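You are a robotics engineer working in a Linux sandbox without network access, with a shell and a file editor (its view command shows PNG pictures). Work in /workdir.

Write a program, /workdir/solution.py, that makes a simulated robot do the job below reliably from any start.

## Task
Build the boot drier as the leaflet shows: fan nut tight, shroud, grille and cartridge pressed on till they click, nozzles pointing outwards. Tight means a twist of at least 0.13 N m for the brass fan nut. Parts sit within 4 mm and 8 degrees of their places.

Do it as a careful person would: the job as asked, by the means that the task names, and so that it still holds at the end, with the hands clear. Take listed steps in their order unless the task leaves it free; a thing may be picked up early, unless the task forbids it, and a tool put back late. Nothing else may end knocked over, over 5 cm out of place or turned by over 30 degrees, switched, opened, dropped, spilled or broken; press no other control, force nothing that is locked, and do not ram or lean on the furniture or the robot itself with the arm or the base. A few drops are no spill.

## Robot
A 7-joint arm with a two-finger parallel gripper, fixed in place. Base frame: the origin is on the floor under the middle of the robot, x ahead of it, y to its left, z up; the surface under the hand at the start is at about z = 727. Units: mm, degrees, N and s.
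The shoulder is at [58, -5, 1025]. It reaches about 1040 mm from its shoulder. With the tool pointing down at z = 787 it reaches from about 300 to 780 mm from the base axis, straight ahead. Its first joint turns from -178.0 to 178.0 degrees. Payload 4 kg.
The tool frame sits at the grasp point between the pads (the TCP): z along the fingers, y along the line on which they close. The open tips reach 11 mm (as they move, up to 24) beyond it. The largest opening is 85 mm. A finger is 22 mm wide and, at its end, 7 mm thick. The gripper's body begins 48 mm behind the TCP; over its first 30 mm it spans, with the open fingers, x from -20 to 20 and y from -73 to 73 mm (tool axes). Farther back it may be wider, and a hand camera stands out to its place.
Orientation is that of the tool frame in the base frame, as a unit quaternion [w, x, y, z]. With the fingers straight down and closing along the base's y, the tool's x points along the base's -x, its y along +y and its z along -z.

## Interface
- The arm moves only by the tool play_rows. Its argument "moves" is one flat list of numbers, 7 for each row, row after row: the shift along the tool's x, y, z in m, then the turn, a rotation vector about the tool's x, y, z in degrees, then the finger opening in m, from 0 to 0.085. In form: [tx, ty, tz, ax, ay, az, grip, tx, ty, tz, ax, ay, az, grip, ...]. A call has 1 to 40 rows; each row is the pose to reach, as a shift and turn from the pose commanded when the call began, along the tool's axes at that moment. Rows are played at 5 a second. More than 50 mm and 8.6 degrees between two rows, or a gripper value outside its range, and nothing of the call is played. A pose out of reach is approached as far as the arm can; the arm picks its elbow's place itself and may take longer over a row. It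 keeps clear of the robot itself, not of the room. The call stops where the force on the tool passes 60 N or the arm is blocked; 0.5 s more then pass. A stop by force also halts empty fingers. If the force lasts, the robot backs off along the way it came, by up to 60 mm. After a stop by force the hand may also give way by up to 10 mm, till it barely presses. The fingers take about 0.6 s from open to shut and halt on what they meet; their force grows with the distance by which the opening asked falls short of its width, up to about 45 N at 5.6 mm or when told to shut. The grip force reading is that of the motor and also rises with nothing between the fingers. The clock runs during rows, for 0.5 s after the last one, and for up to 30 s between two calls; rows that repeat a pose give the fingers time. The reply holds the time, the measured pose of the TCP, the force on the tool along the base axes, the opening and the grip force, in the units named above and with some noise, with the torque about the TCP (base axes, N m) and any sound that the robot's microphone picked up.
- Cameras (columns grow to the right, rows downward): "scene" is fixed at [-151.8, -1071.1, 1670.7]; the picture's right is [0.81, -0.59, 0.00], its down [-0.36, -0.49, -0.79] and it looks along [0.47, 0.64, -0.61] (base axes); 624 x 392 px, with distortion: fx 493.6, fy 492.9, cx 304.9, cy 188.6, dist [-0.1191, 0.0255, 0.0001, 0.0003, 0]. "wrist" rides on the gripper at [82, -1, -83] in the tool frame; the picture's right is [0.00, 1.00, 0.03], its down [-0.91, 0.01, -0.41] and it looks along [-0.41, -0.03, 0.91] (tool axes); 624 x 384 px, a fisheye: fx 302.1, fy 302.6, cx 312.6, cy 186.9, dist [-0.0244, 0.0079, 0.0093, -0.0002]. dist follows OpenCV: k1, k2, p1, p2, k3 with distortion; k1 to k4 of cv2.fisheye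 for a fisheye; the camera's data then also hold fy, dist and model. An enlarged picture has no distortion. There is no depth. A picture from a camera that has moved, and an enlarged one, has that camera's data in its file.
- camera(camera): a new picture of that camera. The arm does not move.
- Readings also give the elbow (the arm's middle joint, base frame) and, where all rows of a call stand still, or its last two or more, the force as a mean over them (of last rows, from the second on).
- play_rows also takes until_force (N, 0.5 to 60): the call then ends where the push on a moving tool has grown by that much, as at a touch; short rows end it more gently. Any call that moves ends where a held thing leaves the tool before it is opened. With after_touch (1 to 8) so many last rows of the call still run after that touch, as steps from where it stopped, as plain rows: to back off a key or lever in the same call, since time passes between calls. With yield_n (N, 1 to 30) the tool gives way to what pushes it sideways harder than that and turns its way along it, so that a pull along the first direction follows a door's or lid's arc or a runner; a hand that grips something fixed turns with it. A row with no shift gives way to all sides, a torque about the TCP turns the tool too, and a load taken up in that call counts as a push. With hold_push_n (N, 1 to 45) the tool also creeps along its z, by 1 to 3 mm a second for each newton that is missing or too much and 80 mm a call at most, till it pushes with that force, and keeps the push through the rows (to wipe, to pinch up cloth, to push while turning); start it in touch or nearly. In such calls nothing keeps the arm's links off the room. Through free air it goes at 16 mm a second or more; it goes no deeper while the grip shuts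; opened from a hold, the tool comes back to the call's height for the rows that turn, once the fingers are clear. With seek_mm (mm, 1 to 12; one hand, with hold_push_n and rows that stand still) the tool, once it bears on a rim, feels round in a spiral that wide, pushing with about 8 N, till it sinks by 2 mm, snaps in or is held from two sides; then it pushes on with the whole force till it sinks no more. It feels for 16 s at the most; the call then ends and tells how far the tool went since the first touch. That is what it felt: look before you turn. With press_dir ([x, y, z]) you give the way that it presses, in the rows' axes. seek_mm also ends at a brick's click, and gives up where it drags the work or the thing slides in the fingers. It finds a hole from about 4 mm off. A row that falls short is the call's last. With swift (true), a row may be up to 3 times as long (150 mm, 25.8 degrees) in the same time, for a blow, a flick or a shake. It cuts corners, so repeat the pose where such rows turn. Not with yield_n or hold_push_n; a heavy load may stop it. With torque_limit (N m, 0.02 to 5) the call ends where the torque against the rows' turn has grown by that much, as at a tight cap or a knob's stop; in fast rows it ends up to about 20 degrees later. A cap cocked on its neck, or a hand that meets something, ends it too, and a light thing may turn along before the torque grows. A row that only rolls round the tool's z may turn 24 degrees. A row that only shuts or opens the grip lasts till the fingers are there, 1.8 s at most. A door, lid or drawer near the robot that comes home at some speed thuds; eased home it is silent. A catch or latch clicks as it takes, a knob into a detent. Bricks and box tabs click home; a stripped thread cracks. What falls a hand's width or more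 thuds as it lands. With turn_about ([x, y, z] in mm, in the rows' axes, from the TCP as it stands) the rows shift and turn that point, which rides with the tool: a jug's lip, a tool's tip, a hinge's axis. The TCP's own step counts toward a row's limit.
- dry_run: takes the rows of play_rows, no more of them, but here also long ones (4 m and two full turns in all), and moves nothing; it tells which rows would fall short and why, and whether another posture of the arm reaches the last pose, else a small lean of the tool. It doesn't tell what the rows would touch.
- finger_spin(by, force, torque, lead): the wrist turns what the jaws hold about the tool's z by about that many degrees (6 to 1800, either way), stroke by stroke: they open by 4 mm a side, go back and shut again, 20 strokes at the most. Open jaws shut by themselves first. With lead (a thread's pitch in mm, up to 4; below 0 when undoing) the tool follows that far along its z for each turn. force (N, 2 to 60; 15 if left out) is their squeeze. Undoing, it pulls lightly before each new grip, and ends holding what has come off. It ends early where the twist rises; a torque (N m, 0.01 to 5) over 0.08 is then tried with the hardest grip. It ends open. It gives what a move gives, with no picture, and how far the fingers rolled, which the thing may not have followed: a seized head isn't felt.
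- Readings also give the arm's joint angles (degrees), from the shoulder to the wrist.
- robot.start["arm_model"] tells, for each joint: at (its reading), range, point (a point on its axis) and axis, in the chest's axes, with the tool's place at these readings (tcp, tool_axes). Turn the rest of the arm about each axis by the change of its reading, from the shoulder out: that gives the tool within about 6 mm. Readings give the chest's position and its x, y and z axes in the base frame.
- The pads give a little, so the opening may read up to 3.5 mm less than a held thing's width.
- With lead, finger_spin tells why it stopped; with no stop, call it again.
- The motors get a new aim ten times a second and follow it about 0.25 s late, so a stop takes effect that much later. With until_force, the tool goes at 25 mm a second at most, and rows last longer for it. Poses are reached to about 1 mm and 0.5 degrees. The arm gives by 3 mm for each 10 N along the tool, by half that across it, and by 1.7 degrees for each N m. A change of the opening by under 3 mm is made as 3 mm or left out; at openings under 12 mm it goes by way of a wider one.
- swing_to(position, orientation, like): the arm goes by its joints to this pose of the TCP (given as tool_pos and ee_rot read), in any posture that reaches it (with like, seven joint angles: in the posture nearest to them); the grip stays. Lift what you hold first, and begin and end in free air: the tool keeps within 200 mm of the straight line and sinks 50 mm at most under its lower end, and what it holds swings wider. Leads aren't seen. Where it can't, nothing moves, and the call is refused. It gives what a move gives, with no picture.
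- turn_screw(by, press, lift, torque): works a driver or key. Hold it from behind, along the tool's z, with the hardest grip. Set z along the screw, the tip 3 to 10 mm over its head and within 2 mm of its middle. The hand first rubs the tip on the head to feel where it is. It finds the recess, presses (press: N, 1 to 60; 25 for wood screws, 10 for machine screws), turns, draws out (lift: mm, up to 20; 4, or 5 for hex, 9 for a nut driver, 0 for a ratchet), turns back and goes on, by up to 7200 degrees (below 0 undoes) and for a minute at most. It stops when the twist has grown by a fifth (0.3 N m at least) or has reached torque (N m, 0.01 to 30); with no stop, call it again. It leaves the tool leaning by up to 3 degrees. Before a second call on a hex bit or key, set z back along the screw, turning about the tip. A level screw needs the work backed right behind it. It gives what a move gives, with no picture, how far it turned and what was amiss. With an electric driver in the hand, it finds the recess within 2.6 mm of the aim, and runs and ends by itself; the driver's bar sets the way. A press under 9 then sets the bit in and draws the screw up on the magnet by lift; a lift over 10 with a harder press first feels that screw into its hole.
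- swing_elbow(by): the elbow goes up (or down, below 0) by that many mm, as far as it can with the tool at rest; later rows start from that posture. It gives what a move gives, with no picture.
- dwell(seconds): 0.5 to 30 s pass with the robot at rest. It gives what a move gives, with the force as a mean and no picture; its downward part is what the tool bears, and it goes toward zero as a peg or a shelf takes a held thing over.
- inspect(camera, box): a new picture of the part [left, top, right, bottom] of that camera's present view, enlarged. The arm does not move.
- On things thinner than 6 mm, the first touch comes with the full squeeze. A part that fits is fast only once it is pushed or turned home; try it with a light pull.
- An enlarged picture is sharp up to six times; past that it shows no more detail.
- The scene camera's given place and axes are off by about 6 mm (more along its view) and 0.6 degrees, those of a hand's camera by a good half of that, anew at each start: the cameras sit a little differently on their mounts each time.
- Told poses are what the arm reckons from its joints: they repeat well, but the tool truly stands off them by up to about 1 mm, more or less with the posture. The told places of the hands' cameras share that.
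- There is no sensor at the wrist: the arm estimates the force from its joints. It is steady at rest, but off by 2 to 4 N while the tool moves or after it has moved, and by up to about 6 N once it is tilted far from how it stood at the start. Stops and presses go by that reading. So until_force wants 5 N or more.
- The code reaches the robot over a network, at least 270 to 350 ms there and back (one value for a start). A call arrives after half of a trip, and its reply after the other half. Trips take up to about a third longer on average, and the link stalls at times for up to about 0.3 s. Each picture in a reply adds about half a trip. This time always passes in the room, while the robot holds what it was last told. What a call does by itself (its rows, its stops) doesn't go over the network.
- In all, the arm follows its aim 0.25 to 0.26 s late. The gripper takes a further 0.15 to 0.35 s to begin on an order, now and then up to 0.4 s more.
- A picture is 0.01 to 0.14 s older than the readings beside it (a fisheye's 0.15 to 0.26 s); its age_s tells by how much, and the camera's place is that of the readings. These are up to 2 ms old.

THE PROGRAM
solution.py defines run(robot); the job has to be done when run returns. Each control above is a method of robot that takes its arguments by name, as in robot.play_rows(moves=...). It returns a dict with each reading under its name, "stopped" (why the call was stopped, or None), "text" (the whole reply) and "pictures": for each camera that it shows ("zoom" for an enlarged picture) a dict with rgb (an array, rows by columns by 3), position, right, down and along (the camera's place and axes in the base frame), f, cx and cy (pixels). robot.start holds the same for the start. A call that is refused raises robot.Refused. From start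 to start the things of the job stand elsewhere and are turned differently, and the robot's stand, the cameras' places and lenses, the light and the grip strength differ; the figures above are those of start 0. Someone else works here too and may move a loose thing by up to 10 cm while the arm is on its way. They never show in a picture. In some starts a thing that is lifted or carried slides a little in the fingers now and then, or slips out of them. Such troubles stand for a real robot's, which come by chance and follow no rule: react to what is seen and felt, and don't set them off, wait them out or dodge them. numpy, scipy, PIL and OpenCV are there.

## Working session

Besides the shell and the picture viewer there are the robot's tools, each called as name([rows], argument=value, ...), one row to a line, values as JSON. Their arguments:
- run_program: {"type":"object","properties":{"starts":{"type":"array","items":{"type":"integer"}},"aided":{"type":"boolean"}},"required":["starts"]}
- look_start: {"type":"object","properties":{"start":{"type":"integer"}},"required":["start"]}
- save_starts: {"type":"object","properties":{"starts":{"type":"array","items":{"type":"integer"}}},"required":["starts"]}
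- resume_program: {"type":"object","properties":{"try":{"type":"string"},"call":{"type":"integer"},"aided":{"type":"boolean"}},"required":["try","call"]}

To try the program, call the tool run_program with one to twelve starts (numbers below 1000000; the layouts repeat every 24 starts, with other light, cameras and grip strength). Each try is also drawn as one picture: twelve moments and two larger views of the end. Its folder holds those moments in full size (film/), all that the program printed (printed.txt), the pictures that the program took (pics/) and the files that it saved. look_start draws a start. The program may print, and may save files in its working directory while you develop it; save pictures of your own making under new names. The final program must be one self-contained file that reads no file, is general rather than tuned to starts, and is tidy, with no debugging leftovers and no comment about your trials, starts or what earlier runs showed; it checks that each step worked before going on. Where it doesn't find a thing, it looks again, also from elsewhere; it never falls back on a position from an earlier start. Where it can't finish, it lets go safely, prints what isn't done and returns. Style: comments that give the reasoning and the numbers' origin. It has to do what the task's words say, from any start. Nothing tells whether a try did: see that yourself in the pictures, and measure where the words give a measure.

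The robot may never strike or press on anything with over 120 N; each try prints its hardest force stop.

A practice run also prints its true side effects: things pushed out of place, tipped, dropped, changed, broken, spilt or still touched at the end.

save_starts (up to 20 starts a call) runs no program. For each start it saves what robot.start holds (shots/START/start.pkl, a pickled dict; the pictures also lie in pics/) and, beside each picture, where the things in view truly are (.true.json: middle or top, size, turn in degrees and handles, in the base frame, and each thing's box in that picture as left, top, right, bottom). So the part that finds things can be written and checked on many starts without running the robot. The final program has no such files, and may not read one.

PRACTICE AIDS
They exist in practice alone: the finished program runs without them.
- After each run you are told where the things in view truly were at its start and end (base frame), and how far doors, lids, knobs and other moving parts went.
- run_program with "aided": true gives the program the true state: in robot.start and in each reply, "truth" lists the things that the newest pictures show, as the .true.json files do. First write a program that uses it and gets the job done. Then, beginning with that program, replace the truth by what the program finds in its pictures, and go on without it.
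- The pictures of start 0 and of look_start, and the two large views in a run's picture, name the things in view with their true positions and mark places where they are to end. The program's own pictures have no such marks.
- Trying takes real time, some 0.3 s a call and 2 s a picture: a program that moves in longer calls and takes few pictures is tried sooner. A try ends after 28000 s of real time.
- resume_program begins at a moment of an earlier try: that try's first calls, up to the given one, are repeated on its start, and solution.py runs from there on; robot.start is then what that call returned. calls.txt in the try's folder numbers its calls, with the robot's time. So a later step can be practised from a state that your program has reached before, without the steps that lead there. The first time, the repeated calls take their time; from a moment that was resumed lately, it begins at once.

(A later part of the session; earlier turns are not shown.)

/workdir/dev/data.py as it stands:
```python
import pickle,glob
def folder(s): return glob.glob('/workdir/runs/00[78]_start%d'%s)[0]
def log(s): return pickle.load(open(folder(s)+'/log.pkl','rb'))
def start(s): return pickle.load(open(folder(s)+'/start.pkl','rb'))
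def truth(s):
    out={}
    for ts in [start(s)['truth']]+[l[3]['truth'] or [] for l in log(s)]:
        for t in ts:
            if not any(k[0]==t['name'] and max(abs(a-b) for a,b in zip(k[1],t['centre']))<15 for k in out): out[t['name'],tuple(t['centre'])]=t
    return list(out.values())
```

```bash
cd /workdir && cat src/c_vision.py
```

```text
# ---------------------------------------------------------------------------
# Vision. A thing is found by matching its outline, as seen from all sides,
# against the edges of a picture. It is measured by moving its model until the
# model's edges lie on those of all pictures that show it.
# ---------------------------------------------------------------------------

# Hue range (degrees) and least saturation of the coloured things, once the table is made grey.
COLOURS = {'orange': (10, 50, 0.30), 'yellow': (30, 70, 0.25), 'wood': (15, 60, 0.15), 'green': (100, 170, 0.25),
           'blue': (175, 230, 0.15), 'purple': (250, 320, 0.20)}
BINS = 8  # directions of an edge
TILE = 16  # a search covers so many cells each way at a time


def ramp(value, zero, one):
    return np.clip((value - zero) / (one - zero), 0, 1)


def sample(image, at):
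    at = at.astype(np.float32)
    return cv2.remap(image, at[..., 0], at[..., 1], cv2.INTER_LINEAR, borderMode=cv2.BORDER_REPLICATE)


class View:
    """An enlarged picture of the hand camera, which is free of distortion, and the hand that is in it."""

    def __init__(self, picture, mount_error, white, gripper):
        u, _, vt = np.linalg.svd(np.c_[picture['right'], picture['down'], picture['along']])
        self.told = pose(u @ vt, picture['position'])
        self.frame = self.told @ mount_error
        # The told centre counts from the picture's corner, OpenCV from the middle of the first pixel.
        self.f, self.centre = picture['f'], np.array([picture['cx'], picture['cy']]) - 0.5
        self.rgb, self.white, self.gripper = np.asarray(picture['rgb']), white, gripper
        self.size = np.array(self.rgb.shape[1::-1])
        self.image = cv2.GaussianBlur(self.rgb.astype(np.float32), (0, 0), 0.8)
        self.grain = np.percentile(np.linalg.norm(self.image[::3, 2:] - self.image[::3, :-2], axis=2), 40) + 0.5
        self.colours = {}

    @property
    def eye(self):
        return self.frame[:3, 3]

    def project(self, points):
        p = apply(inverse(self.frame), points)
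        return p[..., :2] / np.maximum(p[..., 2:], 1) * self.f + self.centre

    def rays(self, pixels):
        return unit(np.c_[(pixels - self.centre) / self.f, np.ones(len(pixels))] @ self.frame[:3, :3].T)

    def covers(self, point, radius):
        """Whether a part of this ball is in the picture."""
        return np.all(np.abs(self.project(point) - self.size / 2) < self.size / 2 + radius * self.f / length(point - self.eye))

    def shows(self, points, others=()):
        """Which points are in the picture and behind neither the hand nor one of the other things."""
        at = self.project(points)
        seen = np.all((at > 3) & (at < self.size - 4), 1)
        sight = unit(points - self.eye)
        for other in (self.gripper, *others):
            way = other.middle - self.eye
            near = seen & (way @ way - (sight @ way) ** 2 < other.kind.shape.radius ** 2)
            if near.any():
                into = inverse(other.pose)
                depth = -0.7 if other is self.gripper else 1.0
                seen[near] = ~other.kind.marks.hides(apply(into, points[near]), apply(into, self.eye), depth)
        return seen

    def inset(self, shape, where, pixels):
        """How far pixels lie inside a shape's silhouette."""
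        inset = np.full(len(pixels), -np.inf)
        for corners in shape.hulls:
            hull = cv2.convexHull(self.project(apply(where, corners)).astype(np.float32))[:, 0].astype(float)
            sides = np.roll(hull, -1, 0) - hull
            real = length(sides) > 0.05
            inward = unit(sides[real, ::-1] * (-1, 1))
            inset = np.maximum(inset, np.min(pixels @ inward.T - np.sum(hull[real] * inward, 1), 1, initial=np.inf))
        return inset

    def silhouettes(self, things):
        """A mask of these things and the fingers."""
        mask = np.zeros(self.size[::-1], np.uint8)
        shown = [(t.kind.shape, t.pose) for t in things if self.covers(t.middle, t.kind.shape.radius)]
        for shape, where in (*shown, (self.gripper.kind.marks, self.gripper.pose)):
            for corners in shape.hulls:
                hull = np.clip(self.project(apply(where, corners)), -3e4, 3e4).astype(np.int32)
                cv2.fillConvexPoly(mask, cv2.convexHull(hull), 1)
        return mask

    def likeness(self, colour):
        """How well each pixel suits a colour, from 0 to 1."""
        if colour not in self.colours:
            hue, saturation, value = cv2.split(cv2.cvtColor((self.image / self.white + 8).astype(np.float32),
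                                                            cv2.COLOR_RGB2HSV))
            if colour in COLOURS:
                low, high, least = COLOURS[colour]
                suits = ramp(np.minimum(hue - low, high - hue), -8, 0) * ramp(saturation, least / 2, least)
                # Where the colour's strongest channel is burnt out, hue and saturation say nothing against it.
                suits = np.maximum(suits, 0.9 * ramp(self.image[..., round((low + high) / 240) % 3], 240, 250))
            else:
                suits = ramp(saturation, 0.45, 0.3) if colour else np.ones_like(value)
            self.colours[colour] = suits
        return self.colours[colour]

    def edgels(self):
        """Pixel, unit gradient and strength of each point on an edge of the picture."""
        dx, dy = (cv2.Sobel(self.image, cv2.CV_32F, *order) for order in ((1, 0), (0, 1)))
        y, x = np.nonzero(cv2.Canny(dx.astype(np.int16), dy.astype(np.int16), 8 * self.grain, 16 * self.grain,
                                    L2gradient=True))
        dx, dy = dx[y, x], dy[y, x]
        angle = np.arctan2(2 * np.sum(dx * dy, 1), np.sum(dx * dx - dy * dy, 1)) / 2
        step = np.sqrt(np.sum(dx * dx + dy * dy, 1)) / 4
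        return np.c_[x, y].astype(float), np.c_[np.cos(angle), np.sin(angle)], self.strength(step)

    def strength(self, step):
        """The weight, from 0 to 1, of a step in colour across two pixels."""
        return step ** 2 / (step ** 2 + (3 * self.grain) ** 2)

    def contour(self, shape, where, others):
        p, t = shape.contour(apply(inverse(where), self.eye))
        p, t = apply(where, p), t @ where[:3, :3].T
        # Points that fall together in the picture count once.
        apart = np.unique(np.round(self.project(p) / 2) @ (1, 1e5), return_index=True)[1]
        seen = apart[self.shows(p[apart], others)]
        return p[seen], t[seen]

    def edges_beside(self, shape, where, others, colour, reach):
        """For each visible edge point of a model: the way across, and where the picture has edges along that way."""
        p, t = self.contour(shape, where, others)
        if len(p) < 6:
            return None
        across = unit(np.cross(t, p - self.eye))
        at = self.project(p)
        per_mm, along = self.project(p + across) - at, 2 * unit(self.project(p + t) - at)[:, None]
        pixel = 1 / np.median(length(per_mm))
        last = max(int(reach / pixel), 3) + 2
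        offsets = np.arange(-last, last + 1) * pixel
        line = at[:, None] + per_mm[:, None] * offsets[:, None]
        before, here, after = (sample(self.image, line + side * along) for side in (-1, 0, 1))
        mean = (before + here + after) / 3
        step = length(mean[:, 2:] - mean[:, :-2])
        a, b, c = step[:, :-2], step[:, 1:-1], step[:, 2:]
        askew = length(after - before)[:, 2:-2]
        weights = ((b > a) & (b >= c)) * self.strength(b) * ramp(askew / (b + self.grain), 1.1, 0.6)
        # An edge has the thing's colour on one side; that of the silhouette has it inside, and seldom outside too.
        inset, beside = self.inset(shape, where, np.r_[at, at + unit(per_mm)]).reshape(2, -1)
        outer = inset < 0.1
        suits = sample(self.likeness(colour), line)
        inside, outside = np.where((beside > inset)[:, None], (suits[:, 4:], suits[:, :-4]), (suits[:, :-4], suits[:, 4:]))
        weights *= 0.15 + 0.85 * np.where(outer[:, None], inside * (1 - 0.3 * outside * (colour in COLOURS)),
                                          np.maximum(inside, outside))
        offsets = offsets[2:-2] + pixel * np.clip((c - a) / np.maximum(2 * (2 * b - a - c), 1e-6), -1, 1)
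        # Of several edges the boldest draws most.
        pulls = weights * np.sqrt(b / np.max(b * (weights > 0.2) + self.grain, 1, keepdims=True))
        best = np.argsort(-pulls * (1 - 0.5 * np.abs(offsets) / (last * pixel)), 1)[:, :6]
        # An edge just inside the silhouette can't be told from it.
        clear = outer | (inset > 2.5)
        return [v[clear] for v in (p, across, outer, np.full(len(p), pixel), np.tile(self.frame, (len(p), 1, 1)),
                                   *(np.take_along_axis(v, best, 1) for v in (offsets, weights, pulls)))]


class Match:
    """The visible edge points of a model at one pose, each with the picture's edges beside it (offsets in mm)."""

    def __init__(self, kind, where, views, others, reach, shape=None):
        self.pivot = apply(where, kind.shape.middle)
        parts = [[np.zeros((0, *size)) for size in ((3,), (3,), (), (), (4, 4), (6,), (6,), (6,))]]
        for view in views:
            if view.covers(self.pivot, 0.7 * kind.shape.radius):
                parts.append(view.edges_beside(shape or kind.shape, where, others, kind.colour, reach))
        (self.points, self.across, self.outer, self.pixel, self.frames,
         self.offsets, self.weights, self.pulls) = map(np.concatenate, zip(*filter(None, parts)))
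        # How each point moves across its edge as the thing shifts (mm) and turns (degrees) about its middle.
        self.slopes = np.c_[self.across, np.radians(np.cross(self.points - self.pivot, self.across))]

    def agreement(self, moved=0.0, blur=0.3):
        """For each point: how well it lies on an edge."""
        width = np.hypot(blur, 0.8 * self.pixel)[:, None]
        return np.max(self.weights * np.exp(-0.5 * ((self.offsets - np.reshape(moved, (-1, 1))) / width) ** 2), 1)

    def score(self, moved=0.0, blur=0.3):
        """The share of the model's edges that the pictures show. Inner ones are often faint and count half."""
        counts = 0.5 + 0.5 * self.outer
        return counts @ self.agreement(moved, blur) / (counts.sum() + 8)

    def evidence(self):
        """Grows with each point on an edge and falls with each that finds none: this compares rival poses."""
        return np.sum(self.agreement() - 0.2 - 0.15 * self.outer)

    def solve(self, slopes, blurs, trust, drift):
        """The change that brings the points onto edges, drawn ever more narrowly to the nearest ones.

        `trust` is the information matrix of what was known before, `drift` the change made since.
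        """
        change = np.zeros(slopes.shape[1])
        for blur in blurs:
            width = np.hypot(blur, 0.5 * self.pixel)
            pull = self.pulls * np.exp(-0.5 * ((self.offsets - (slopes @ change)[:, None]) / width[:, None]) ** 2)
            total = pull.sum(1) + 1e-9
            # Neighbours on one edge err alike, so about four of them make one measurement.
            weight = total / (total + 0.3) / width ** 2 / 4
            change = np.linalg.solve(slopes.T @ (slopes * weight[:, None]) + trust,
                                     slopes.T @ (weight * np.sum(pull * self.offsets, 1) / total) - trust @ drift)
        return change


def moved(where, pivot, change):
    where = shift(*change[:3]) @ turn_about(pivot, change[3:6]) @ where
    return shift(*where[:3, 3]) @ turn(*rotation_vector(where))  # built anew, so that rounding errors don't pile up


def doubt(shifts, turns, axes=np.eye(3)):
    """The information matrix for these standard deviations along and about some axes."""
    both = np.kron(np.eye(2), axes)
    return both @ np.diag(1 / np.r_[np.broadcast_to(shifts, 3), np.broadcast_to(turns, 3)] ** 2) @ both.T


LEVEL = doubt(10, (0.05, 0.05, 10))  # for what lies flat


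def fit(kind, where, views, others=(), reaches=(6, 3, 1.5), trust=doubt(10, 15), shape=None):
    """Moves a model onto the edges within each reach in turn. Gives its pose and its score."""
    drift, score = np.zeros(6), 0.0
    for reach in reaches:
        match = Match(kind, where, views, others, reach, shape)
        change = match.solve(match.slopes, reach * np.array([0.5, 0.5, 0.4, 0.3, 0.25, 0.2, 0.15]), trust, drift)
        where, drift, score = moved(where, match.pivot, change), drift + change, match.score(match.slopes @ change)
    return where, score


def calibrate(base, views, error):
    """Finds how the camera truly sits on its mount: only then do all views agree on the base."""
    drift = np.zeros(12)
    trust = np.kron(np.diag([1, 0]), doubt(20, 5)) + np.kron(np.diag([0, 1]), doubt((4, 4, 6), 0.4))
    for reach in (10, 8, 5, 3, 2, 1.5, 1.5):
        match = Match(BASE, base.pose, views, (), reach, BASE.shape if reach > 3 else BASE.marks)
        lever = np.radians(np.cross(match.points - match.frames[:, :3, 3], match.across))
        mount = np.hstack([-np.einsum('nij,ni->nj', match.frames[:, :3, :3], v) for v in (match.across, lever)])
        slopes = np.c_[match.slopes, mount]
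        change = match.solve(slopes, reach * np.array([0.5, 0.5, 0.4, 0.3, 0.25, 0.2]), trust, drift)
        base.pose, drift = moved(base.pose, match.pivot, change), drift + change
        error = error @ shift(*change[6:9]) @ turn(*change[9:])
        for view in views:
            view.frame = view.told @ error
    return error, match.score(slopes @ change)


@functools.lru_cache(None)
def templates(kind, lean):
    """The kind's outline from every side within `lean` of its top and at every roll, on a grid of cells.

    Gives a sparse matrix with one row for each, their rotations into the camera's axes, the size
    of a cell and the number of cells from the middle to the border.
    """
    shape, count, side = kind.shape, 48, 14
    cell = shape.radius / (side - 1.5)
    turns, columns, runs = [], [], []
    for polar in np.arange(0, lean + 1, 15 if kind.folds == ROUND else 18):
        round_about = 360 / kind.folds if kind.folds else 0
        for azimuth in spaced(0, round_about, 20 / max(np.sin(np.radians(polar)), 0.01)):
            camera = shift(*shape.middle) @ turn(z=azimuth) @ turn(y=polar) @ shift(z=450) @ turn(x=180)
            p, t = shape.contour(camera[:3, 3])
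            run = np.cumsum(length(np.cross(t, camera[:3, 2])))
            some = np.searchsorted(run, spaced(0, run[-1], run[-1] / count))
            a, b = ((q[:, 0] + 1j * q[:, 1]) * 450 / q[:, 2] / cell
                    for q in (apply(inverse(camera), p[some] + ahead * t[some]) for ahead in (0, 1)))
            for roll in spaced(0, 360, 10 if kind.folds else 10 / max(np.sin(np.radians(polar)), 0.01)):
                spin = np.exp(1j * np.radians(roll))
                x, y = (np.clip(np.round(part(a * spin)), -side, side) + side for part in (np.real, np.imag))
                way = np.round(np.angle((b - a) * spin) / np.pi * BINS) % BINS
                columns.append((way * (2 * side + 1) + y) * (2 * side + 1) + x)
                turns.append((turn(z=roll) @ inverse(camera))[:3, :3])
                runs.append(run[-1])
    rows = np.repeat(np.arange(len(turns)), count)
    # A side with few edges is the more easily matched by chance, so it counts for less.
    worth = np.repeat((np.array(runs) / max(runs)) ** 0.3 / count, count).astype(np.float32)
    matrix = sparse.csr_matrix((worth, (rows, np.concatenate(columns).astype(int))),
                               (len(turns), BINS * (2 * side + 1) ** 2))
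    return matrix, np.array(turns), cell, side


def loose_edges(view, colour, known):
    """Rays to both ends, and the strength, of each bit of edge in that colour which no known thing explains."""
    at, normal, strength = view.edgels
    x, y = at.astype(int).T
    strength = strength * cv2.dilate(view.likeness(colour), None, iterations=2)[y, x]
    explained = view.silhouettes(thing for thing in known if thing.kind not in (MAT, BASE, DISH))
    for thing in known:
        if view.covers(thing.middle, thing.kind.shape.radius):
            p, t = view.contour(thing.kind.shape, thing.pose, ())
            cv2.polylines(explained, np.round(view.project(np.stack([p - 2 * t, p + 2 * t], 1))).astype(np.int32), False, 1)
    keep = (strength > 0.25) & (cv2.dilate(explained, None)[y, x] == 0)
    return view.rays(at[keep]), view.rays(at[keep] + normal[keep, ::-1] * (-1, 1)), strength[keep]


def match_tile(kind, lean, view, edges, middle):
    """The poses near a point at which the kind's outline suits the loose edges best, with their scores."""
    matrix, turns, cell, side = templates(kind, lean)
    distance = np.linalg.norm(middle - view.eye)
    axes = turn(*aligning(view.frame[:3, 2], middle - view.eye))[:3, :3] @ view.frame[:3, :3]
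    width = TILE + 2 * side
    near = edges[0] @ axes[:, 2] > np.cos(0.72 * width * cell / distance)
    edges = [values[near] for values in edges]
    a, b = ((rays @ axes[:, :2]) / (rays @ axes[:, 2:]) * distance / cell for rays in edges[:2])
    index = np.round(a + width // 2).astype(int)
    inside = np.all((index >= 0) & (index < width), 1)
    way = np.round(np.arctan2(*(b - a)[inside].T[::-1]) / np.pi * BINS).astype(int) % BINS
    field = np.zeros((BINS, width, width), np.float32)
    np.maximum.at(field, (way, index[inside, 1], index[inside, 0]), edges[2][inside])
    if field.max(0).sum() < 35:
        return []
    # The templates are coarse, so an edge also counts a little in the next direction and the next cell.
    for axis in range(3):
        field = np.maximum(field, 0.6 * ndimage.maximum_filter1d(field, 3, axis, mode='nearest' if axis else 'wrap'))
    # In a tangle of edges every outline finds some, so the tangle's own level is taken off.
    field -= 0.6 * ndimage.uniform_filter(field.mean(0), 5)
    windows = np.lib.stride_tricks.sliding_window_view(field, (TILE, TILE), (1, 2))
    scores = matrix @ windows.reshape(-1, TILE * TILE)
    cells, best = scores.argmax(1), scores.max(1)
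    found = []
    for i in np.argsort(-best)[:25]:
        if best[i] > max(0.3, 0.75 * best.max()):
            place = middle + axes[:, :2] @ (np.array(divmod(cells[i], TILE)[::-1]) - TILE // 2) * cell
            found.append((best[i], pose(axes @ turns[i], place) @ shift(*-kind.shape.middle), view))
    return found


def proposals(kind, views, known, level, lean=180, within=lambda points: True):
    """Rough poses of a kind, best first, wherever the views show loose edges near a level."""
    found, stride, tiles = [], TILE * templates(kind, lean)[2], {}
    for view in views:
        edges = loose_edges(view, kind.colour, known)
        rays = edges[0][edges[0][:, 2] < -0.3]
        spots = view.eye + rays * (level - view.eye[2]) / rays[:, 2:]
        spots = spots[np.broadcast_to(within(spots), len(spots))]
        around = [np.round(spots[:, :2] / stride + step) @ (1, 1j) for step in itertools.product((-0.3, 0.3), repeat=2)]
        for tile, count in zip(*np.unique(around, return_counts=True)):
            if count > 30:
                tiles.setdefault((tile.real * stride, tile.imag * stride, level), []).append((view, edges))
    for middle, seen in tiles.items():
        # The two views that have the tile nearest to their middle will do.
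        for view, edges in sorted(seen, key=lambda s: length(s[0].project(middle) - s[0].size * (0.5, 0.45)))[:2]:
            found += match_tile(kind, lean, view, edges, np.array(middle))
    return sorted(found, key=lambda f: -f[0])


def difference(kind, A, B):
    """Distance and angle between two poses of a kind, but for its symmetry."""
    distance = np.linalg.norm(apply(A, kind.shape.middle) - apply(B, kind.shape.middle))
    if kind.folds == ROUND:
        return distance, angle_between(A[:3, 2], B[:3, 2])
    return distance, min(gap(A @ turn(z=360 * k / kind.folds), B)[1] for k in range(kind.folds))


def in_depth(kind, where, eye, views, others, span):
    """Slides a pose along the line of sight of the view that proposed it until the other views agree."""
    match = Match(kind, where, views, others, 0.7 * span)
    way = unit(match.pivot - eye)
    blur = kind.shape.radius / 30 + 0.5
    score, depth = max((match.score(match.across @ way * depth, blur) - 0.02 * abs(depth) / span, depth)
                       for depth in spaced(-span, span, blur))
    return shift(*way * depth) @ where, score
```

```bash
cd /workdir && cat src/d_scene.py; cat dev/tail.py dev/sum.py dev/lib.py dev/ov.py
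```

```text
# ---------------------------------------------------------------------------
# The scene: what is known of the things on the table.
# ---------------------------------------------------------------------------

# Scores of a match. A thing that is there gets 0.5 to 0.85; clutter seldom gets more than 0.35.
SURE, LIKELY = 0.55, 0.38
# The room in which strangers are mapped: its lowest corner (z over the mat), its cells and their number.
MAP_CORNER, MAP_CELL, MAP_SIZE = np.array([0, -900, 10]), np.array([15, 15, 30]), (84, 121, 16)
TALLEST_STRANGER = 12  # layers of the map, or 340 mm


def levelled(kind, where, within):
    """The pose laid flat on the nearest face, if that lies within so many degrees."""
    up = where[2, :3]
    faces = [*np.eye(3), *-np.eye(3)] if kind.folds else [UP, -UP, unit(up * (1, 1, 0))]
    face = max(faces, key=lambda f: f @ up)
    if angle_between(face, up) > within:
        return where
    return turn_about(apply(where, kind.shape.middle), aligning(where[:3, :3] @ face, UP)) @ where


def colour_share(thing, views, others):
    """From 0 to 1: whether the thing has its kind's colour all over."""
    suits, skin = [np.zeros(1)], thing.skin[::3]
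    for view in views:
        if view.covers(thing.middle, 0):
            x, y = view.project(skin[view.shows(skin, others)]).round().astype(int).T
            bright = view.image[y, x].mean(1) / np.median(view.image[::16, ::16])
            shade = {'light': ramp(bright, 0.7, 1.1), 'dark': ramp(bright, 1.3, 0.9)}.get(thing.kind.colour, 1)
            suits.append(view.likeness(thing.kind.colour)[y, x] * shade)
    return ramp(np.concatenate(suits).mean(), 0.4, 0.75)


def overlap(a, b):
    """Whether two things claim the same room."""
    apart = np.linalg.norm(a.middle - b.middle)
    return apart < 15 or apart < a.kind.shape.radius + b.kind.shape.radius and np.mean(a.distance(b.skin) < -1) > 0.04


def best_rough(kind, poses, views):
    """The pose that suits views best which may be some mm off, as a thing; None if none does."""
    found = [Thing(kind, where, Match(kind, where, views, (), 8).score(blur=3)) for where in poses]
    return max((thing for thing in found if thing.score > LIKELY), key=lambda thing: thing.score, default=None)


def find_base(views, level):
    """The base, which stands near that level. Only its middle tells its ends apart, so both ways round are tried."""
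    poses = []
    for _, where, view in proposals(BASE, views, [], level + DECK, lean=40)[:3]:
        for yaw in (0, 180):
            start, _ = in_depth(BASE, levelled(BASE, where, 50) @ turn(z=yaw), view.eye, views, (), 60)
            poses.append(fit(BASE, start, views, (), (20, 12, 8, 4))[0])
    return best_rough(BASE, poses, views)


def find_mat(views, base):
    """The mat has nearly the table's colour, so it is found by its larger rack, from which it runs under the base."""
    poses = []
    for _, where, view in proposals(RACK, views, [], base.pose[2, 3] + RACK.shape.middle[2], lean=40)[:4]:
        where, _ = in_depth(RACK, levelled(RACK, where, 50), view.eye, views, (), 20)
        where, _ = fit(RACK, where, views, (), (12, 8, 4), LEVEL)
        where = min((where @ turn_about(RACK.shape.middle, (0, 0, yaw)) for yaw in (0, 180)), key=lambda T: gap(T, base.pose)[0])
        poses.append(fit(MAT, where, views, (), (15, 10, 6), LEVEL)[0])
    return best_rough(MAT, poses, views)


class Scene:
    def __init__(self, mat, base):
        self.mat, self.base, self.parts = mat, base, []
        self.strangers = np.full(MAP_SIZE, 100.0)
        self.hints = []  # finds that were too poor to be believed
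        self.failures = []  # poses of the tool at which a grip went wrong

    @property
    def level(self):
        return self.mat.pose[2, 3]

    def things(self, *but):
        return [thing for thing in (self.mat, self.base, *self.parts) if thing not in but]

    def loose(self, kind):
        return [part for part in self.parts if part.kind is kind and not part.built_in]

    def doubtful(self):
        return [part for part in self.parts if part.score < SURE and not part.built_in]

    def missing(self, kind):
        return kind.count - sum(part.kind is kind for part in self.parts)

    def move(self, thing, where):
        """Corrects a thing's pose. The base takes along all that is on it."""
        for part in [part for part in self.parts if thing is self.base and self.on_base(part)]:
            part.pose = where @ inverse(thing.pose) @ part.pose
        thing.pose = where

    def over_base(self, points):
        return np.all(np.abs(apply(inverse(self.base.pose), points)[..., :2]) < BASE.shape.bounds[1][:2] + 10, -1)

    def on_base(self, part):
        return self.over_base(part.middle) and apply(inverse(self.base.pose), part.skin)[:, 2].min() > DECK - 10

    def height(self, points):
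        """How far points are from the mat or the table."""
        slab = MAT.shape.solids[0]
        return np.minimum(slab.own_distance(apply(slab.into @ inverse(self.mat.pose), points)),
                          points[..., 2] - self.level + MAT_HEIGHT)

    def from_mat(self, points):
        """How far points lie beside the mat."""
        return length(np.maximum(np.abs(apply(inverse(self.mat.pose), points)[..., :2]) - np.divide(MAT_SIZE, 2), 0))

    def footing(self, thing, others):
        """1 if the thing can rest where it is seen, 0 if nothing known props it up, -1 if it is sunk in."""
        skin = thing.skin
        clear = self.height(skin)
        if clear.min() < -4:
            return -1
        holes = [self.mat.pose @ hole for hole in RACK_HOLES] + [self.base.pose @ s @ shift(z=DECK) for s in SOCKETS]
        holes += [o.pose @ shift(z=o.kind.height - SPIGOT) for o in others if o.kind in (LONG, SHORT)]
        if any(gap(hole, thing.pose)[0] < 6 for hole in holes):
            return 1
        for other in others:
            if np.linalg.norm(other.middle - thing.middle) < other.kind.shape.radius + thing.kind.shape.radius:
                clear = np.minimum(clear, other.distance(skin))
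        if np.mean(clear < -4) > 0.03:
            return -1
        feet = skin[clear < 3.5, :2].astype(np.float32)
        return int(len(feet) > 0 and cv2.pointPolygonTest(cv2.convexHull(feet), skin.mean(0)[:2].tolist(), True) > -6)

    def best_of(self, kind, rough, views, others):
        """Fits several rough poses of one thing and gives the thing that explains the most, if any."""
        starts, radius = [], kind.shape.radius
        for where, eye in rough:
            # A thing's outline looks much alike from its two ends.
            flipped = where @ turn_about(kind.shape.middle, (180, 0, 0))
            for start in (levelled(kind, where, 25), levelled(kind, flipped, 25), where):
                if start[2, 2] > 0.99 or start[:3, 2] @ where[:3, 2] > 0 or len(starts) == 1:
                    if not any(np.all(np.less(difference(kind, start, s), (radius / 4, 10))) for s, _ in starts):
                        starts.append((start, eye))
            if len(starts) >= 10:
                break
        # A rough pose may be sunk into what it lies on, so that must not hide it yet.
        parts, ranked = [o for o in others if o.kind not in (MAT, BASE)], []
        for start, eye in starts:
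            where, score = in_depth(kind, start, eye, views, parts, 24)
            flat = np.allclose(levelled(kind, where, 25), where)
            sunk = -min(self.height(apply(where, kind.shape.corners)).min(), 0)
            ranked.append((score + 0.08 * flat - 0.015 * sunk, where, flat))
        ranked.sort(key=lambda r: -r[0])
        most, best, fitted = -np.inf, None, []
        for score, where, flat in ranked[:6]:
            if score < max(0.28, 0.7 * ranked[0][0]):
                break
            trust = doubt(10, (0.5, 0.5, 15) if flat else 15)
            where, _ = fit(kind, where, views, parts, (radius / 7 + 1, radius / 10 + 1), trust)
            if any(np.all(np.less(difference(kind, where, other), (1.5, 3))) for other in fitted):
                continue
            fitted.append(where)
            if kind is NUT and where[2, 2] < 0:  # its two ends are alike
                where = where @ turn_about(kind.shape.middle, (180, 0, 0))
            thing = Thing(kind, *fit(kind, where, views, others, (radius / 10 + 1, radius / 20 + 1, 2)))
            footing = self.footing(thing, others)
            evidence = Match(kind, thing.pose, views, others, 2).evidence() * (1 if footing else 0.6)
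            thing.score = (thing.score - 0.1 * (1 - footing)) * colour_share(thing, views, others)
            if footing >= 0 and evidence > most:
                most, best = evidence, thing
        return best

    def in_racks(self, kind, views, others):
        """The things that stand in the racks, where too little of their outline shows for a search."""
        for hole in RACK_HOLES if kind in PEGS else ():
            poses = [self.mat.pose @ hole @ turn(z=90 * k) for k in range(4 // kind.folds)]
            scores = [Match(kind, where, views, others, 6).score(blur=2.5) for where in poses]
            if max(scores) > 0.3:
                thing = Thing(kind, *fit(kind, poses[np.argmax(scores)], views, others, (6, 4, 2), doubt(2, 3)))
                thing.score *= colour_share(thing, views, others)
                yield thing

    def admit(self, thing):
        """Takes in a new find unless a better one claims its room, or its kind has enough better ones."""
        rivals = [part for part in self.parts if overlap(thing, part)]
        if thing.score > LIKELY and all(thing.score > rival.score and not rival.built_in for rival in rivals):
            self.parts = [part for part in self.parts if part not in rivals] + [thing]
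            if self.missing(thing.kind) < 0:
                self.parts.remove(min(self.loose(thing.kind), key=lambda part: part.score))
        elif thing.score > LIKELY / 3 and not rivals:
            self.hints.append(thing)

    def find(self, kind, views, level, within):
        """Searches the views for things of a kind that lie about at a level, while any is missing or doubtful."""
        def wanted():
            return self.missing(kind) + sum(part.kind is kind for part in self.doubtful())

        for thing in self.in_racks(kind, views, self.things(*self.doubtful())) if wanted() else ():
            self.admit(thing)
        if not wanted():
            return
        rough, tries, known = [], 8 + 4 * wanted(), self.things(*self.doubtful())
        for _, where, view in proposals(kind, views, known, level + 0.7 * kind.shape.middle[2], within=within):
            way = apply(where, kind.shape.middle) - view.eye
            lowest = np.min(kind.shape.skin @ where[2, :3]) + where[2, 3]
            rough.append((shift(*way * (level - lowest) / way[2]) @ where, view.eye))
        spots = np.reshape([apply(where, kind.shape.middle)[:2] for where, _ in rough], (-1, 2))
        left = np.ones(len(rough), bool)
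        while left.any() and tries > 0 and wanted():
            group = left & (np.linalg.norm(spots - spots[left][0], axis=1) < 0.4 * kind.shape.radius + 4)
            left &= ~group
            thing = self.best_of(kind, itertools.compress(rough, group), views, self.things(*self.doubtful()))
            tries -= 1 if thing else 0.25
            if thing:
                self.admit(thing)

    def update(self, views, within):
        """Measures anew the loose parts that two of the views show, forgets those that are gone and seeks the rest."""
        for part in [part for part in self.parts if not part.built_in]:
            others = self.things(part)
            if sum(view.shows(part.skin[::5], others).mean() > 0.7 for view in views) >= 2:
                part.pose, score = fit(part.kind, part.pose, views, others, (5, 3, 2), doubt(3, 4))
                part.score = (score - 0.1 * (1 - self.footing(part, others))) * colour_share(part, views, others)
                if part.score < LIKELY:
                    self.parts.remove(part)
        for height, kind in itertools.product((0, DECK), PARTS):
            self.find(kind, views, self.level + height, self.over_base if height else within)

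    def bare(self, view):
        """A mask of what is surely no stranger: the kit, and the table as far as it runs from the mat with no edge."""
        x, y = view.project(view.eye + 100 * loose_edges(view, None, [self.mat])[0]).round().astype(int).T
        known = view.silhouettes(self.things())
        fences = known.copy()
        fences[y, x] = 1
        _, labels, facts, _ = cv2.connectedComponentsWithStats(1 - cv2.dilate(fences, None, iterations=4), connectivity=4)
        ring = apply(self.mat.pose, outline(np.divide(MAT_SIZE, 2) + 25, 30, 5)[0] - MAT_HEIGHT * UP)
        x, y = view.project(ring[view.shows(ring)]).round().astype(int).T
        table = np.bincount(labels[y, x], view.likeness('grey')[y, x], len(facts)) > 5
        table &= facts[:, cv2.CC_STAT_AREA] > 3000
        table[0] = False
        bare = cv2.dilate(table[labels].astype(np.uint8), None, iterations=5) | cv2.dilate(known, None, iterations=12)
        return bare > cv2.dilate(view.silhouettes([]), None, iterations=13)

    def map_strangers(self, views):
        """Carves out the room that the leaflet and other things may fill: all that no view looks through."""
        points = np.indices(MAP_SIZE).reshape(3, -1).T * MAP_CELL + MAP_CORNER + self.level * UP
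        covered, seen, free = np.zeros((3, len(points)), bool)
        for view in views:
            inside = np.flatnonzero(view.shows(points) & (points[:, 2] < view.eye[2] - 100))
            shown = inside[view.shows(points[inside], self.things(self.mat))]
            x, y = view.project(points[shown]).round().astype(int).T
            covered[inside], seen[shown], free[shown[self.bare(view)[y, x]]] = True, True, True
        # Things stand on the table, so all is free above a free point. Between the mat and the robot stands nothing.
        filled = (seen | ~covered).reshape(MAP_SIZE) & ~np.logical_or.accumulate(free.reshape(MAP_SIZE), 2)
        corners = np.vstack([apply(self.mat.pose, MAT.shape.corners)[:, :2], (0, 500), (0, -500)])
        beyond = np.ones(MAP_SIZE[1::-1], np.uint8)
        cv2.fillConvexPoly(beyond, cv2.convexHull(((corners - MAP_CORNER[:2]) / MAP_CELL[:2]).round().astype(np.int32)), 0)
        filled = ndimage.binary_opening(filled & (beyond.T > 0)[..., None], np.ones((2, 2, 1)))
        filled[..., TALLEST_STRANGER:] = False
        outside, inside = (ndimage.distance_transform_edt(f, MAP_CELL) for f in (~filled, filled))
        self.strangers = outside - np.maximum(inside - MAP_CELL[0], 0) - MAP_CELL[0] / 2

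    def from_strangers(self, points):
        cells = (points - MAP_CORNER - self.level * UP) / MAP_CELL
        return ndimage.map_coordinates(self.strangers, cells.T, order=1, mode='nearest')

    def in_the_open(self, points):
        """Which points lie near the mat and not within a tall stranger: the leaflet is full of pictures of parts."""
        return (self.from_mat(points) < 250) & (self.from_strangers(points * (1, 1, 0) + (self.level + 130) * UP) > -10)


# ======== development hooks (not in the final program) ========
import sys, pickle, time, contextlib, traceback
np.set_printoptions(precision=2, suppress=True, linewidth=200)
_S = dict(n=0, calls=0, t0=time.time(), clock=0, views=[], fitter=None)
def _draw(v, things):
    im = v.rgb.copy()
    for t in things:
        p, _ = v.contour(t.kind.shape, t.pose, [o for o in things if o is not t])
        for u in v.project(p): cv2.circle(im, tuple(np.round(u * 8).astype(int).tolist()), 7, (255, 0, 0) if t.kind.colour != 'orange' else (0, 0, 255), -1, cv2.LINE_AA, 3)
    return im
def DBG(tag, view, things, *a):
    if view is not None:
        _S['n'] += 1; tag = '%03d_%s' % (_S['n'], tag); cv2.imwrite('d%s.jpg' % tag, _draw(view, things)[..., ::-1]); tag += ' v%d' % (len(_S['views']) - 1)
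    if tag in ('plan', 'noplan', 'pull'):
        sc = _S['fitter'].scene; a0 = _S['fitter'].arm
        pickle.dump(dict(things=[(t.kind.name, t.pose, t.score, t.built_in) for t in sc.things()], strangers=sc.strangers.astype(np.float16), err=a0.mount_error, white=a0.white, lens=a0.lens, mount=a0.mount), open('state%d.pkl' % _S['calls'], 'wb'))
    print('#%d %.0fs/%.0f' % (_S['calls'], _S['clock'], time.time() - _S['t0']), tag, *[round(float(x), 2) if isinstance(x, (float, np.floating)) else x for x in a], flush=True)
class _Spy:
    def __init__(s, r): s.r = r; s.start = r.start; s.Refused = r.Refused; s.f = open('moves.txt', 'w')
    def __getattr__(s, name):
        def call(**k):
            try: r = getattr(s.r, name)(**k)
            except s.Refused as e: print('REFUSED', name, e, np.round(k.get('like', 0)), _S['fitter'].arm.joints, flush=True); raise
            _S['calls'] += 1; _S['clock'] = r.get('clock', _S['clock']); m = k.pop('moves', None)
            if name not in ('inspect', 'camera'):
                std = ('clock', 'tool_pos', 'ee_rot', 'wrist_force', 'ft_torque', 'opening', 'finger_force', 'joint angles', 'elbow', 'chest position', 'chest axes', 'text', 'pictures', 'truth', 'mean force')
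                print(_S['calls'], _S['clock'], name, k if name != 'swing_to' else '', '%d %s' % (len(m) // 7, np.array(m[-7:]) * [1e3, 1e3, 1e3, 1, 1, 1, 1e3]) if m else '', '->', r['tool_pos'], 'F', r['wrist_force'], 'T', r['ft_torque'], r['opening'], 'q', np.round(r['joint angles']), {a: str(b).replace('the force on the tool changed by as much as was asked; the commanded pose now lies on the row\'s line, as far along as the tool got', 'FORCE') for a, b in r.items() if a not in std and b and not a.startswith(('joints allow', 'stopped in'))}, file=s.f, flush=True)
            return r
        return call
_p0 = Arm.picture
def _p1(self, *a):
    v = _p0(self, *a); f = _S['fitter']
    _S['views'].append(dict(jpg=cv2.imencode('.png', v.rgb)[1], told=v.told, frame=v.frame, f=v.f, centre=v.centre, white=v.white, tool=self.pose, opening=self.opening, call=_S['calls'],
                            things=[(t.kind.name, t.pose, t.score, t.built_in) for t in f.scene.things()] if f.scene else [], load=f.load and (f.scene.things().index(f.load), f.in_hand)))
    return v
Arm.picture = _p1
_i0 = Scout.__init__
def _i1(self, robot): _i0(self, robot); _S['fitter'] = self
Scout.__init__ = _i1
_u0 = Scene.update
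def _u1(self, views, *a):
    _u0(self, views, *a); DBG('update', None, None, len(views), 'base %.2f mat %.2f' % (self.base.score, self.mat.score), ' '.join('%s %.2f' % (p.kind.name.replace('fan ', '')[:3], p.score) for p in self.parts if not p.built_in and p.score < .65), 'MISSING', [k.name for k in PARTS if self.missing(k)])
Scene.update = _u1
_n0 = next_move
def next_move(scene, seat):
    plan = _n0(scene, seat)
    if not plan: DBG('noplan', None, None, seat.kind.name)
    return plan
_run = run
def run(robot):
    with contextlib.redirect_stdout(open('out.txt', 'w')):
        try: _run(_Spy(robot))
        except Exception: print('CRASH', traceback.format_exc())
        finally: DBG('end', None, None); pickle.dump(_S['views'], open('views.pkl', 'wb'))
import sys,glob,re
for d in sorted(glob.glob('/workdir/runs/%s*'%sys.argv[1])):
    L=open(d+'/out.txt').read().splitlines(); out=[]; call='0'; kind=''; n=0
    for l in L:
        m=re.match(r'#(\d+) (\S+) (\S+) ?(.*)',l)
        if m:
            call,t,tag,rest=m.groups()
            if tag=='plan': kind=rest.replace('fan ','')[:3]; n+=1
            if tag in('pull','pressed','noplan'): out.append('#%s %s %s'%(call,tag,rest[:40]))
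            if tag=='tight': out.append('tight '+rest)
        elif l.strip(): out.append('#%s %s: %s'%(call,kind,l.replace('Trouble: ','').replace('the force on the tool changed by as much as was asked','FORCE').split('; the commanded')[0][:150]))
    print(d.split('/')[-1],t,'moves',n,'|',' | '.join(out)[:int(sys.argv[2]) if len(sys.argv)>2 else 900]); 
import sys,glob,time,pickle
sys.path.insert(0,'/workdir/dev')
for _f in sorted(glob.glob('/workdir/src/*.py')): exec(compile(open(_f).read(),_f,'exec'))
from show import montage,lab
import data
np.set_printoptions(precision=2,suppress=True,linewidth=170)
def draw(v,things,k=2,occl=True):
    im=cv2.resize(v.rgb,None,fx=k,fy=k,interpolation=cv2.INTER_CUBIC)
    for t in things:
        p,_=v.contour(t.kind.shape,t.pose,[o for o in things if o is not t] if occl else ())
        for u in v.project(p): cv2.circle(im,tuple(np.round((u*k+(k-1)/2)*8).astype(int).tolist()),7,(255,0,0) if t.kind.colour!='orange' else (0,0,255),-1,cv2.LINE_AA,3)
    return im
def old_views(s):
    L=data.log(s); vs=[View(l[3],np.eye(4),np.ones(3),Thing(hand(85),l[1])) for l in L]
    px=np.vstack([v.image[::8,::8].reshape(-1,3) for v in vs[:5]]); px=px[(px.max(1)<240)&(px.min(1)>25)]
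    w=np.median(px/px.mean(1,keepdims=True),0)
    for v in vs: v.white=w
    return vs
NAMES={'base':'boot drier base','drip dish':'grey drip dish','long duct':'long white duct','short duct':'short yellow duct','nozzle':'orange nozzle','fan rotor':'black fan rotor'}
def desc(kind,T): return '%s yaw %.1f tilt %.1f'%(apply(T,kind.shape.middle).round(1),np.degrees(np.arctan2(T[1,0],T[0,0])),angle_between(T[:3,2],UP))
def new_views(s):
    d='/workdir/runs/011_start%d/'%s; L=pickle.load(open(d+'log.pkl','rb')); vs={}
    for l in L: vs.setdefault(l[0],[]).append(View(l[2],np.eye(4),np.ones(3),Thing(hand(85),l[1])))
    px=np.vstack([v.image[::8,::8].reshape(-1,3) for v in vs['first']]); px=px[(px.max(1)<240)&(px.min(1)>25)]
    w=np.median(px/px.mean(1,keepdims=True),0); B,M=pickle.load(open(d+'first.pkl','rb')); A=sum(vs.values(),[])
    for v in A: v.white=w
    b=Thing(BASE,B); err,sc=calibrate(b,vs['cal'],np.eye(4))
    for v in A: v.frame=v.told@err
    M,ms=fit(MAT,M,vs['survey'],[b],(15,10,6,3,2),doubt(10,(.05,.05,10)))
    return vs,Scene(Thing(MAT,M),b),pickle.load(open(d+'truth.pkl','rb')),(err,sc,ms)
KINDS={k.name:k for k in (MAT,BASE,ROTOR,NUT,SHROUD,FILTER,CARTRIDGE,GRILLE,DISH,LONG,SHORT,NOZZLE)}
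def crops(vs,p,things,r=60,n=3,size=300):
    vs=sorted(vs,key=lambda v:length(v.project(p)-v.size/2))[:n]; out=[]
    for v in vs:
        h=r*v.f/length(p-v.eye); k=max(1,round(size/2/h)); im=draw(v,things,k); c=v.project(p)*k
        out.append(cv2.resize(cv2.getRectSubPix(im,(int(2*h*k),)*2,tuple(c.tolist())),(size,size),interpolation=cv2.INTER_AREA))
    return out+[np.zeros((size,size,3),np.uint8)]*(n-len(out))
def load_scene(f):
    L,S=pickle.load(open(f,'rb')); T=[Thing(KINDS[n],p,.7) for n,p in L]; sc=Scene(*T[:2]); sc.parts=T[2:]; sc.strangers=S; return sc
def topdown(sc,vs,k=2.5):
    X,Y=np.meshgrid(np.arange(1250,0,-k),np.arange(900,-900,-k),indexing='ij'); P=np.stack([X,Y,0*X+sc.level],-1); im=np.zeros(X.shape+(3,),np.uint8); best=np.full(X.shape,312.)
    for v in vs:
        at=v.project(P); d=np.abs(at-312).max(-1); m=d<best; im[m]=sample(v.rgb,at)[m]; best[m]=d[m]
    for z,c in ((0,(255,0,0)),(4,(255,255,0)),(8,(0,255,255))):
        F=ndimage.map_coordinates(sc.strangers[...,z],[X/15,(Y+900)/15],order=1,mode='nearest')<0
        im[F&~ndimage.binary_erosion(F,iterations=1)]=c
    return im
def run_views(d):
    out=[]
    for z in pickle.load(open(glob.glob('/workdir/runs/*%s'%d)[-1]+'/views.pkl','rb')):
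        T=z['told']; v=View(dict(rgb=cv2.imdecode(z['jpg'],1),position=T[:3,3],right=T[:3,0],down=T[:3,1],along=T[:3,2],f=z['f'],cx=z['centre'][0]+.5,cy=z['centre'][1]+.5),np.eye(4),z['white'],Thing(hand(round(z['opening'])),z['tool']))
        v.frame=z['frame']; v.things=[Thing(KINDS[n],p,s) for n,p,s,b in z['things']]; v.z=z
        for t,x in zip(v.things,z['things']): t.built_in=x[3]
        out.append(v)
    return out
def load_state(f):
    z=pickle.load(open(f,'rb')); T=[Thing(KINDS[n],p,s) for n,p,s,b in z['things']]
    for t,x in zip(T,z['things']): t.built_in=x[3]
    sc=Scene(*T[:2]); sc.parts=T[2:]; sc.strangers=z['strangers'].astype(float); return sc
import cv2,numpy as np,glob,sys
d=glob.glob('/workdir/runs/*'+sys.argv[1])[-1]; n=list(map(int,sys.argv[2:])); S=460 if len(n)>2 else 624
ims=[cv2.resize(cv2.imread(glob.glob(d+'/d%03d*'%i)[0]),(S,S),interpolation=cv2.INTER_AREA) for i in n]
c=min(3,len(ims)); ims+=[0*ims[0]]*(-len(ims)%c)
cv2.imwrite('/workdir/m.png',np.vstack([np.hstack(ims[i:i+c]) for i in range(0,len(ims),c)]))
```

```bash
cd /workdir && for d in runs/018_*; do echo $d; grep REFUSED $d/out.txt | sed 's/REFUSED swing_to //' | cut -c1-400 | sort | uniq -c | sort -rn | head -3; grep -c REFUSED $d/out.txt; grep -c swing_to $d/moves.txt; done; ls runs/018_start72 | head -30
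```

```text
runs/018_start72
      1 it found no way there; nothing moved [-69.  19.   1.  99.  72. -37. -50.] [-67.9  26.4   2.5  78.2  34.3   8.1 -43.5]
      1 it found no way there; nothing moved [-67.   9.  -0. 111.  87. -30. -45.] [-37.8  15.8   1.8  99.5  55.7  14.3 -29.2]
      1 it found no way there; nothing moved [-25.  22.  -1. 101. -61. -19.  81.] [-32.7  22.7  -3.1  87.1 -20.3  20.  110.4]
9
604
runs/018_start73
      2 it found no way there; nothing moved [ 79.  -9.   0. 134.  -3.  82.  -9.] [ 47.4  13.9 -21.4 125.8   6.9  69.2  -4.4]
      1 it found no way there; nothing moved [117.   8.   1. 108. -17.  50.  83.] [101.5  -5.9   1.4  98.5  -1.5  22.   51.8]
      1 it found no way there; nothing moved [117.   5.   1. 105. -17.  55.  80.] [101.5  -5.9   1.4  98.5  -1.5  22.   51.8]
28
177
runs/018_start75
     11 it found no way there; nothing moved [ 43.  11.  -2.  80. -51.  19.  74.] [ 48.3   4.   -2.4  88.3 -76.4 -16.1 113.4]
     11 it found no way there; nothing moved [ 43.   9.  -2.  79. -51.  23.  74.] [ 48.3   4.   -2.4  88.3 -76.4 -16.1 113.4]
     11 it found no way there; nothing moved [ 40.  18.  -1.  78. -38.  32.  55.] [ 48.3   4.   -2.4  88.3 -76.4 -16.1 113.4]
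64
345
runs/018_start77
0
100
runs/018_start85
     12 it found no way there; nothing moved [ 12.  22.  14.  82.  48.  39. -10.] [ 21.8  20.4  28.   89.1  96.1  -4.8 -19.3]
     11 it found no way there; nothing moved [ 12.  25.  14.  89.  48.  29. -10.] [ 21.8  20.4  28.   89.1  96.1  -4.8 -19.3]
     11 it found no way there; nothing moved [ 12.  23.  14.  86.  48.  33. -10.] [ 21.8  20.4  28.   89.1  96.1  -4.8 -19.3]
60
145
runs/018_start94
      1 it found no way there; nothing moved [-11.  28. -25.  63. -68.  -4.  37.] [-12.9  26.9 -12.9  65.8 -27.8  39.3  71.9]
      1 it found no way there; nothing moved [ -4.  24. -12.  60. -74.  -0.  44.] [ -9.5   9.4  -1.1  78.8 -37.3  46.9  77.1]
      1 it found no way there; nothing moved [ -4.  18. -15.  54. -82. -10.  10.] [ -1.6  11.7   1.3  53.4 -48.3  28.6  30.5]
12
320
calls.txt
d001_pick.jpg
d002_seat.jpg
d003_seat.jpg
d004_done.jpg
d005_pick.jpg
d006_seat.jpg
d007_seat.jpg
d008_done.jpg
d009_pick.jpg
d010_pick.jpg
d011_seat.jpg
d012_seat.jpg
d013_done.jpg
d014_pick.jpg
d015_seat.jpg
d016_seat.jpg
d017_done.jpg
d018_pick.jpg
d019_seat.jpg
d020_seat.jpg
d021_done.jpg
d022_pick.jpg
d023_seat.jpg
d024_seat.jpg
d025_done.jpg
d026_pick.jpg
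d027_seat.jpg
d028_seat.jpg
d029_done.jpg
```

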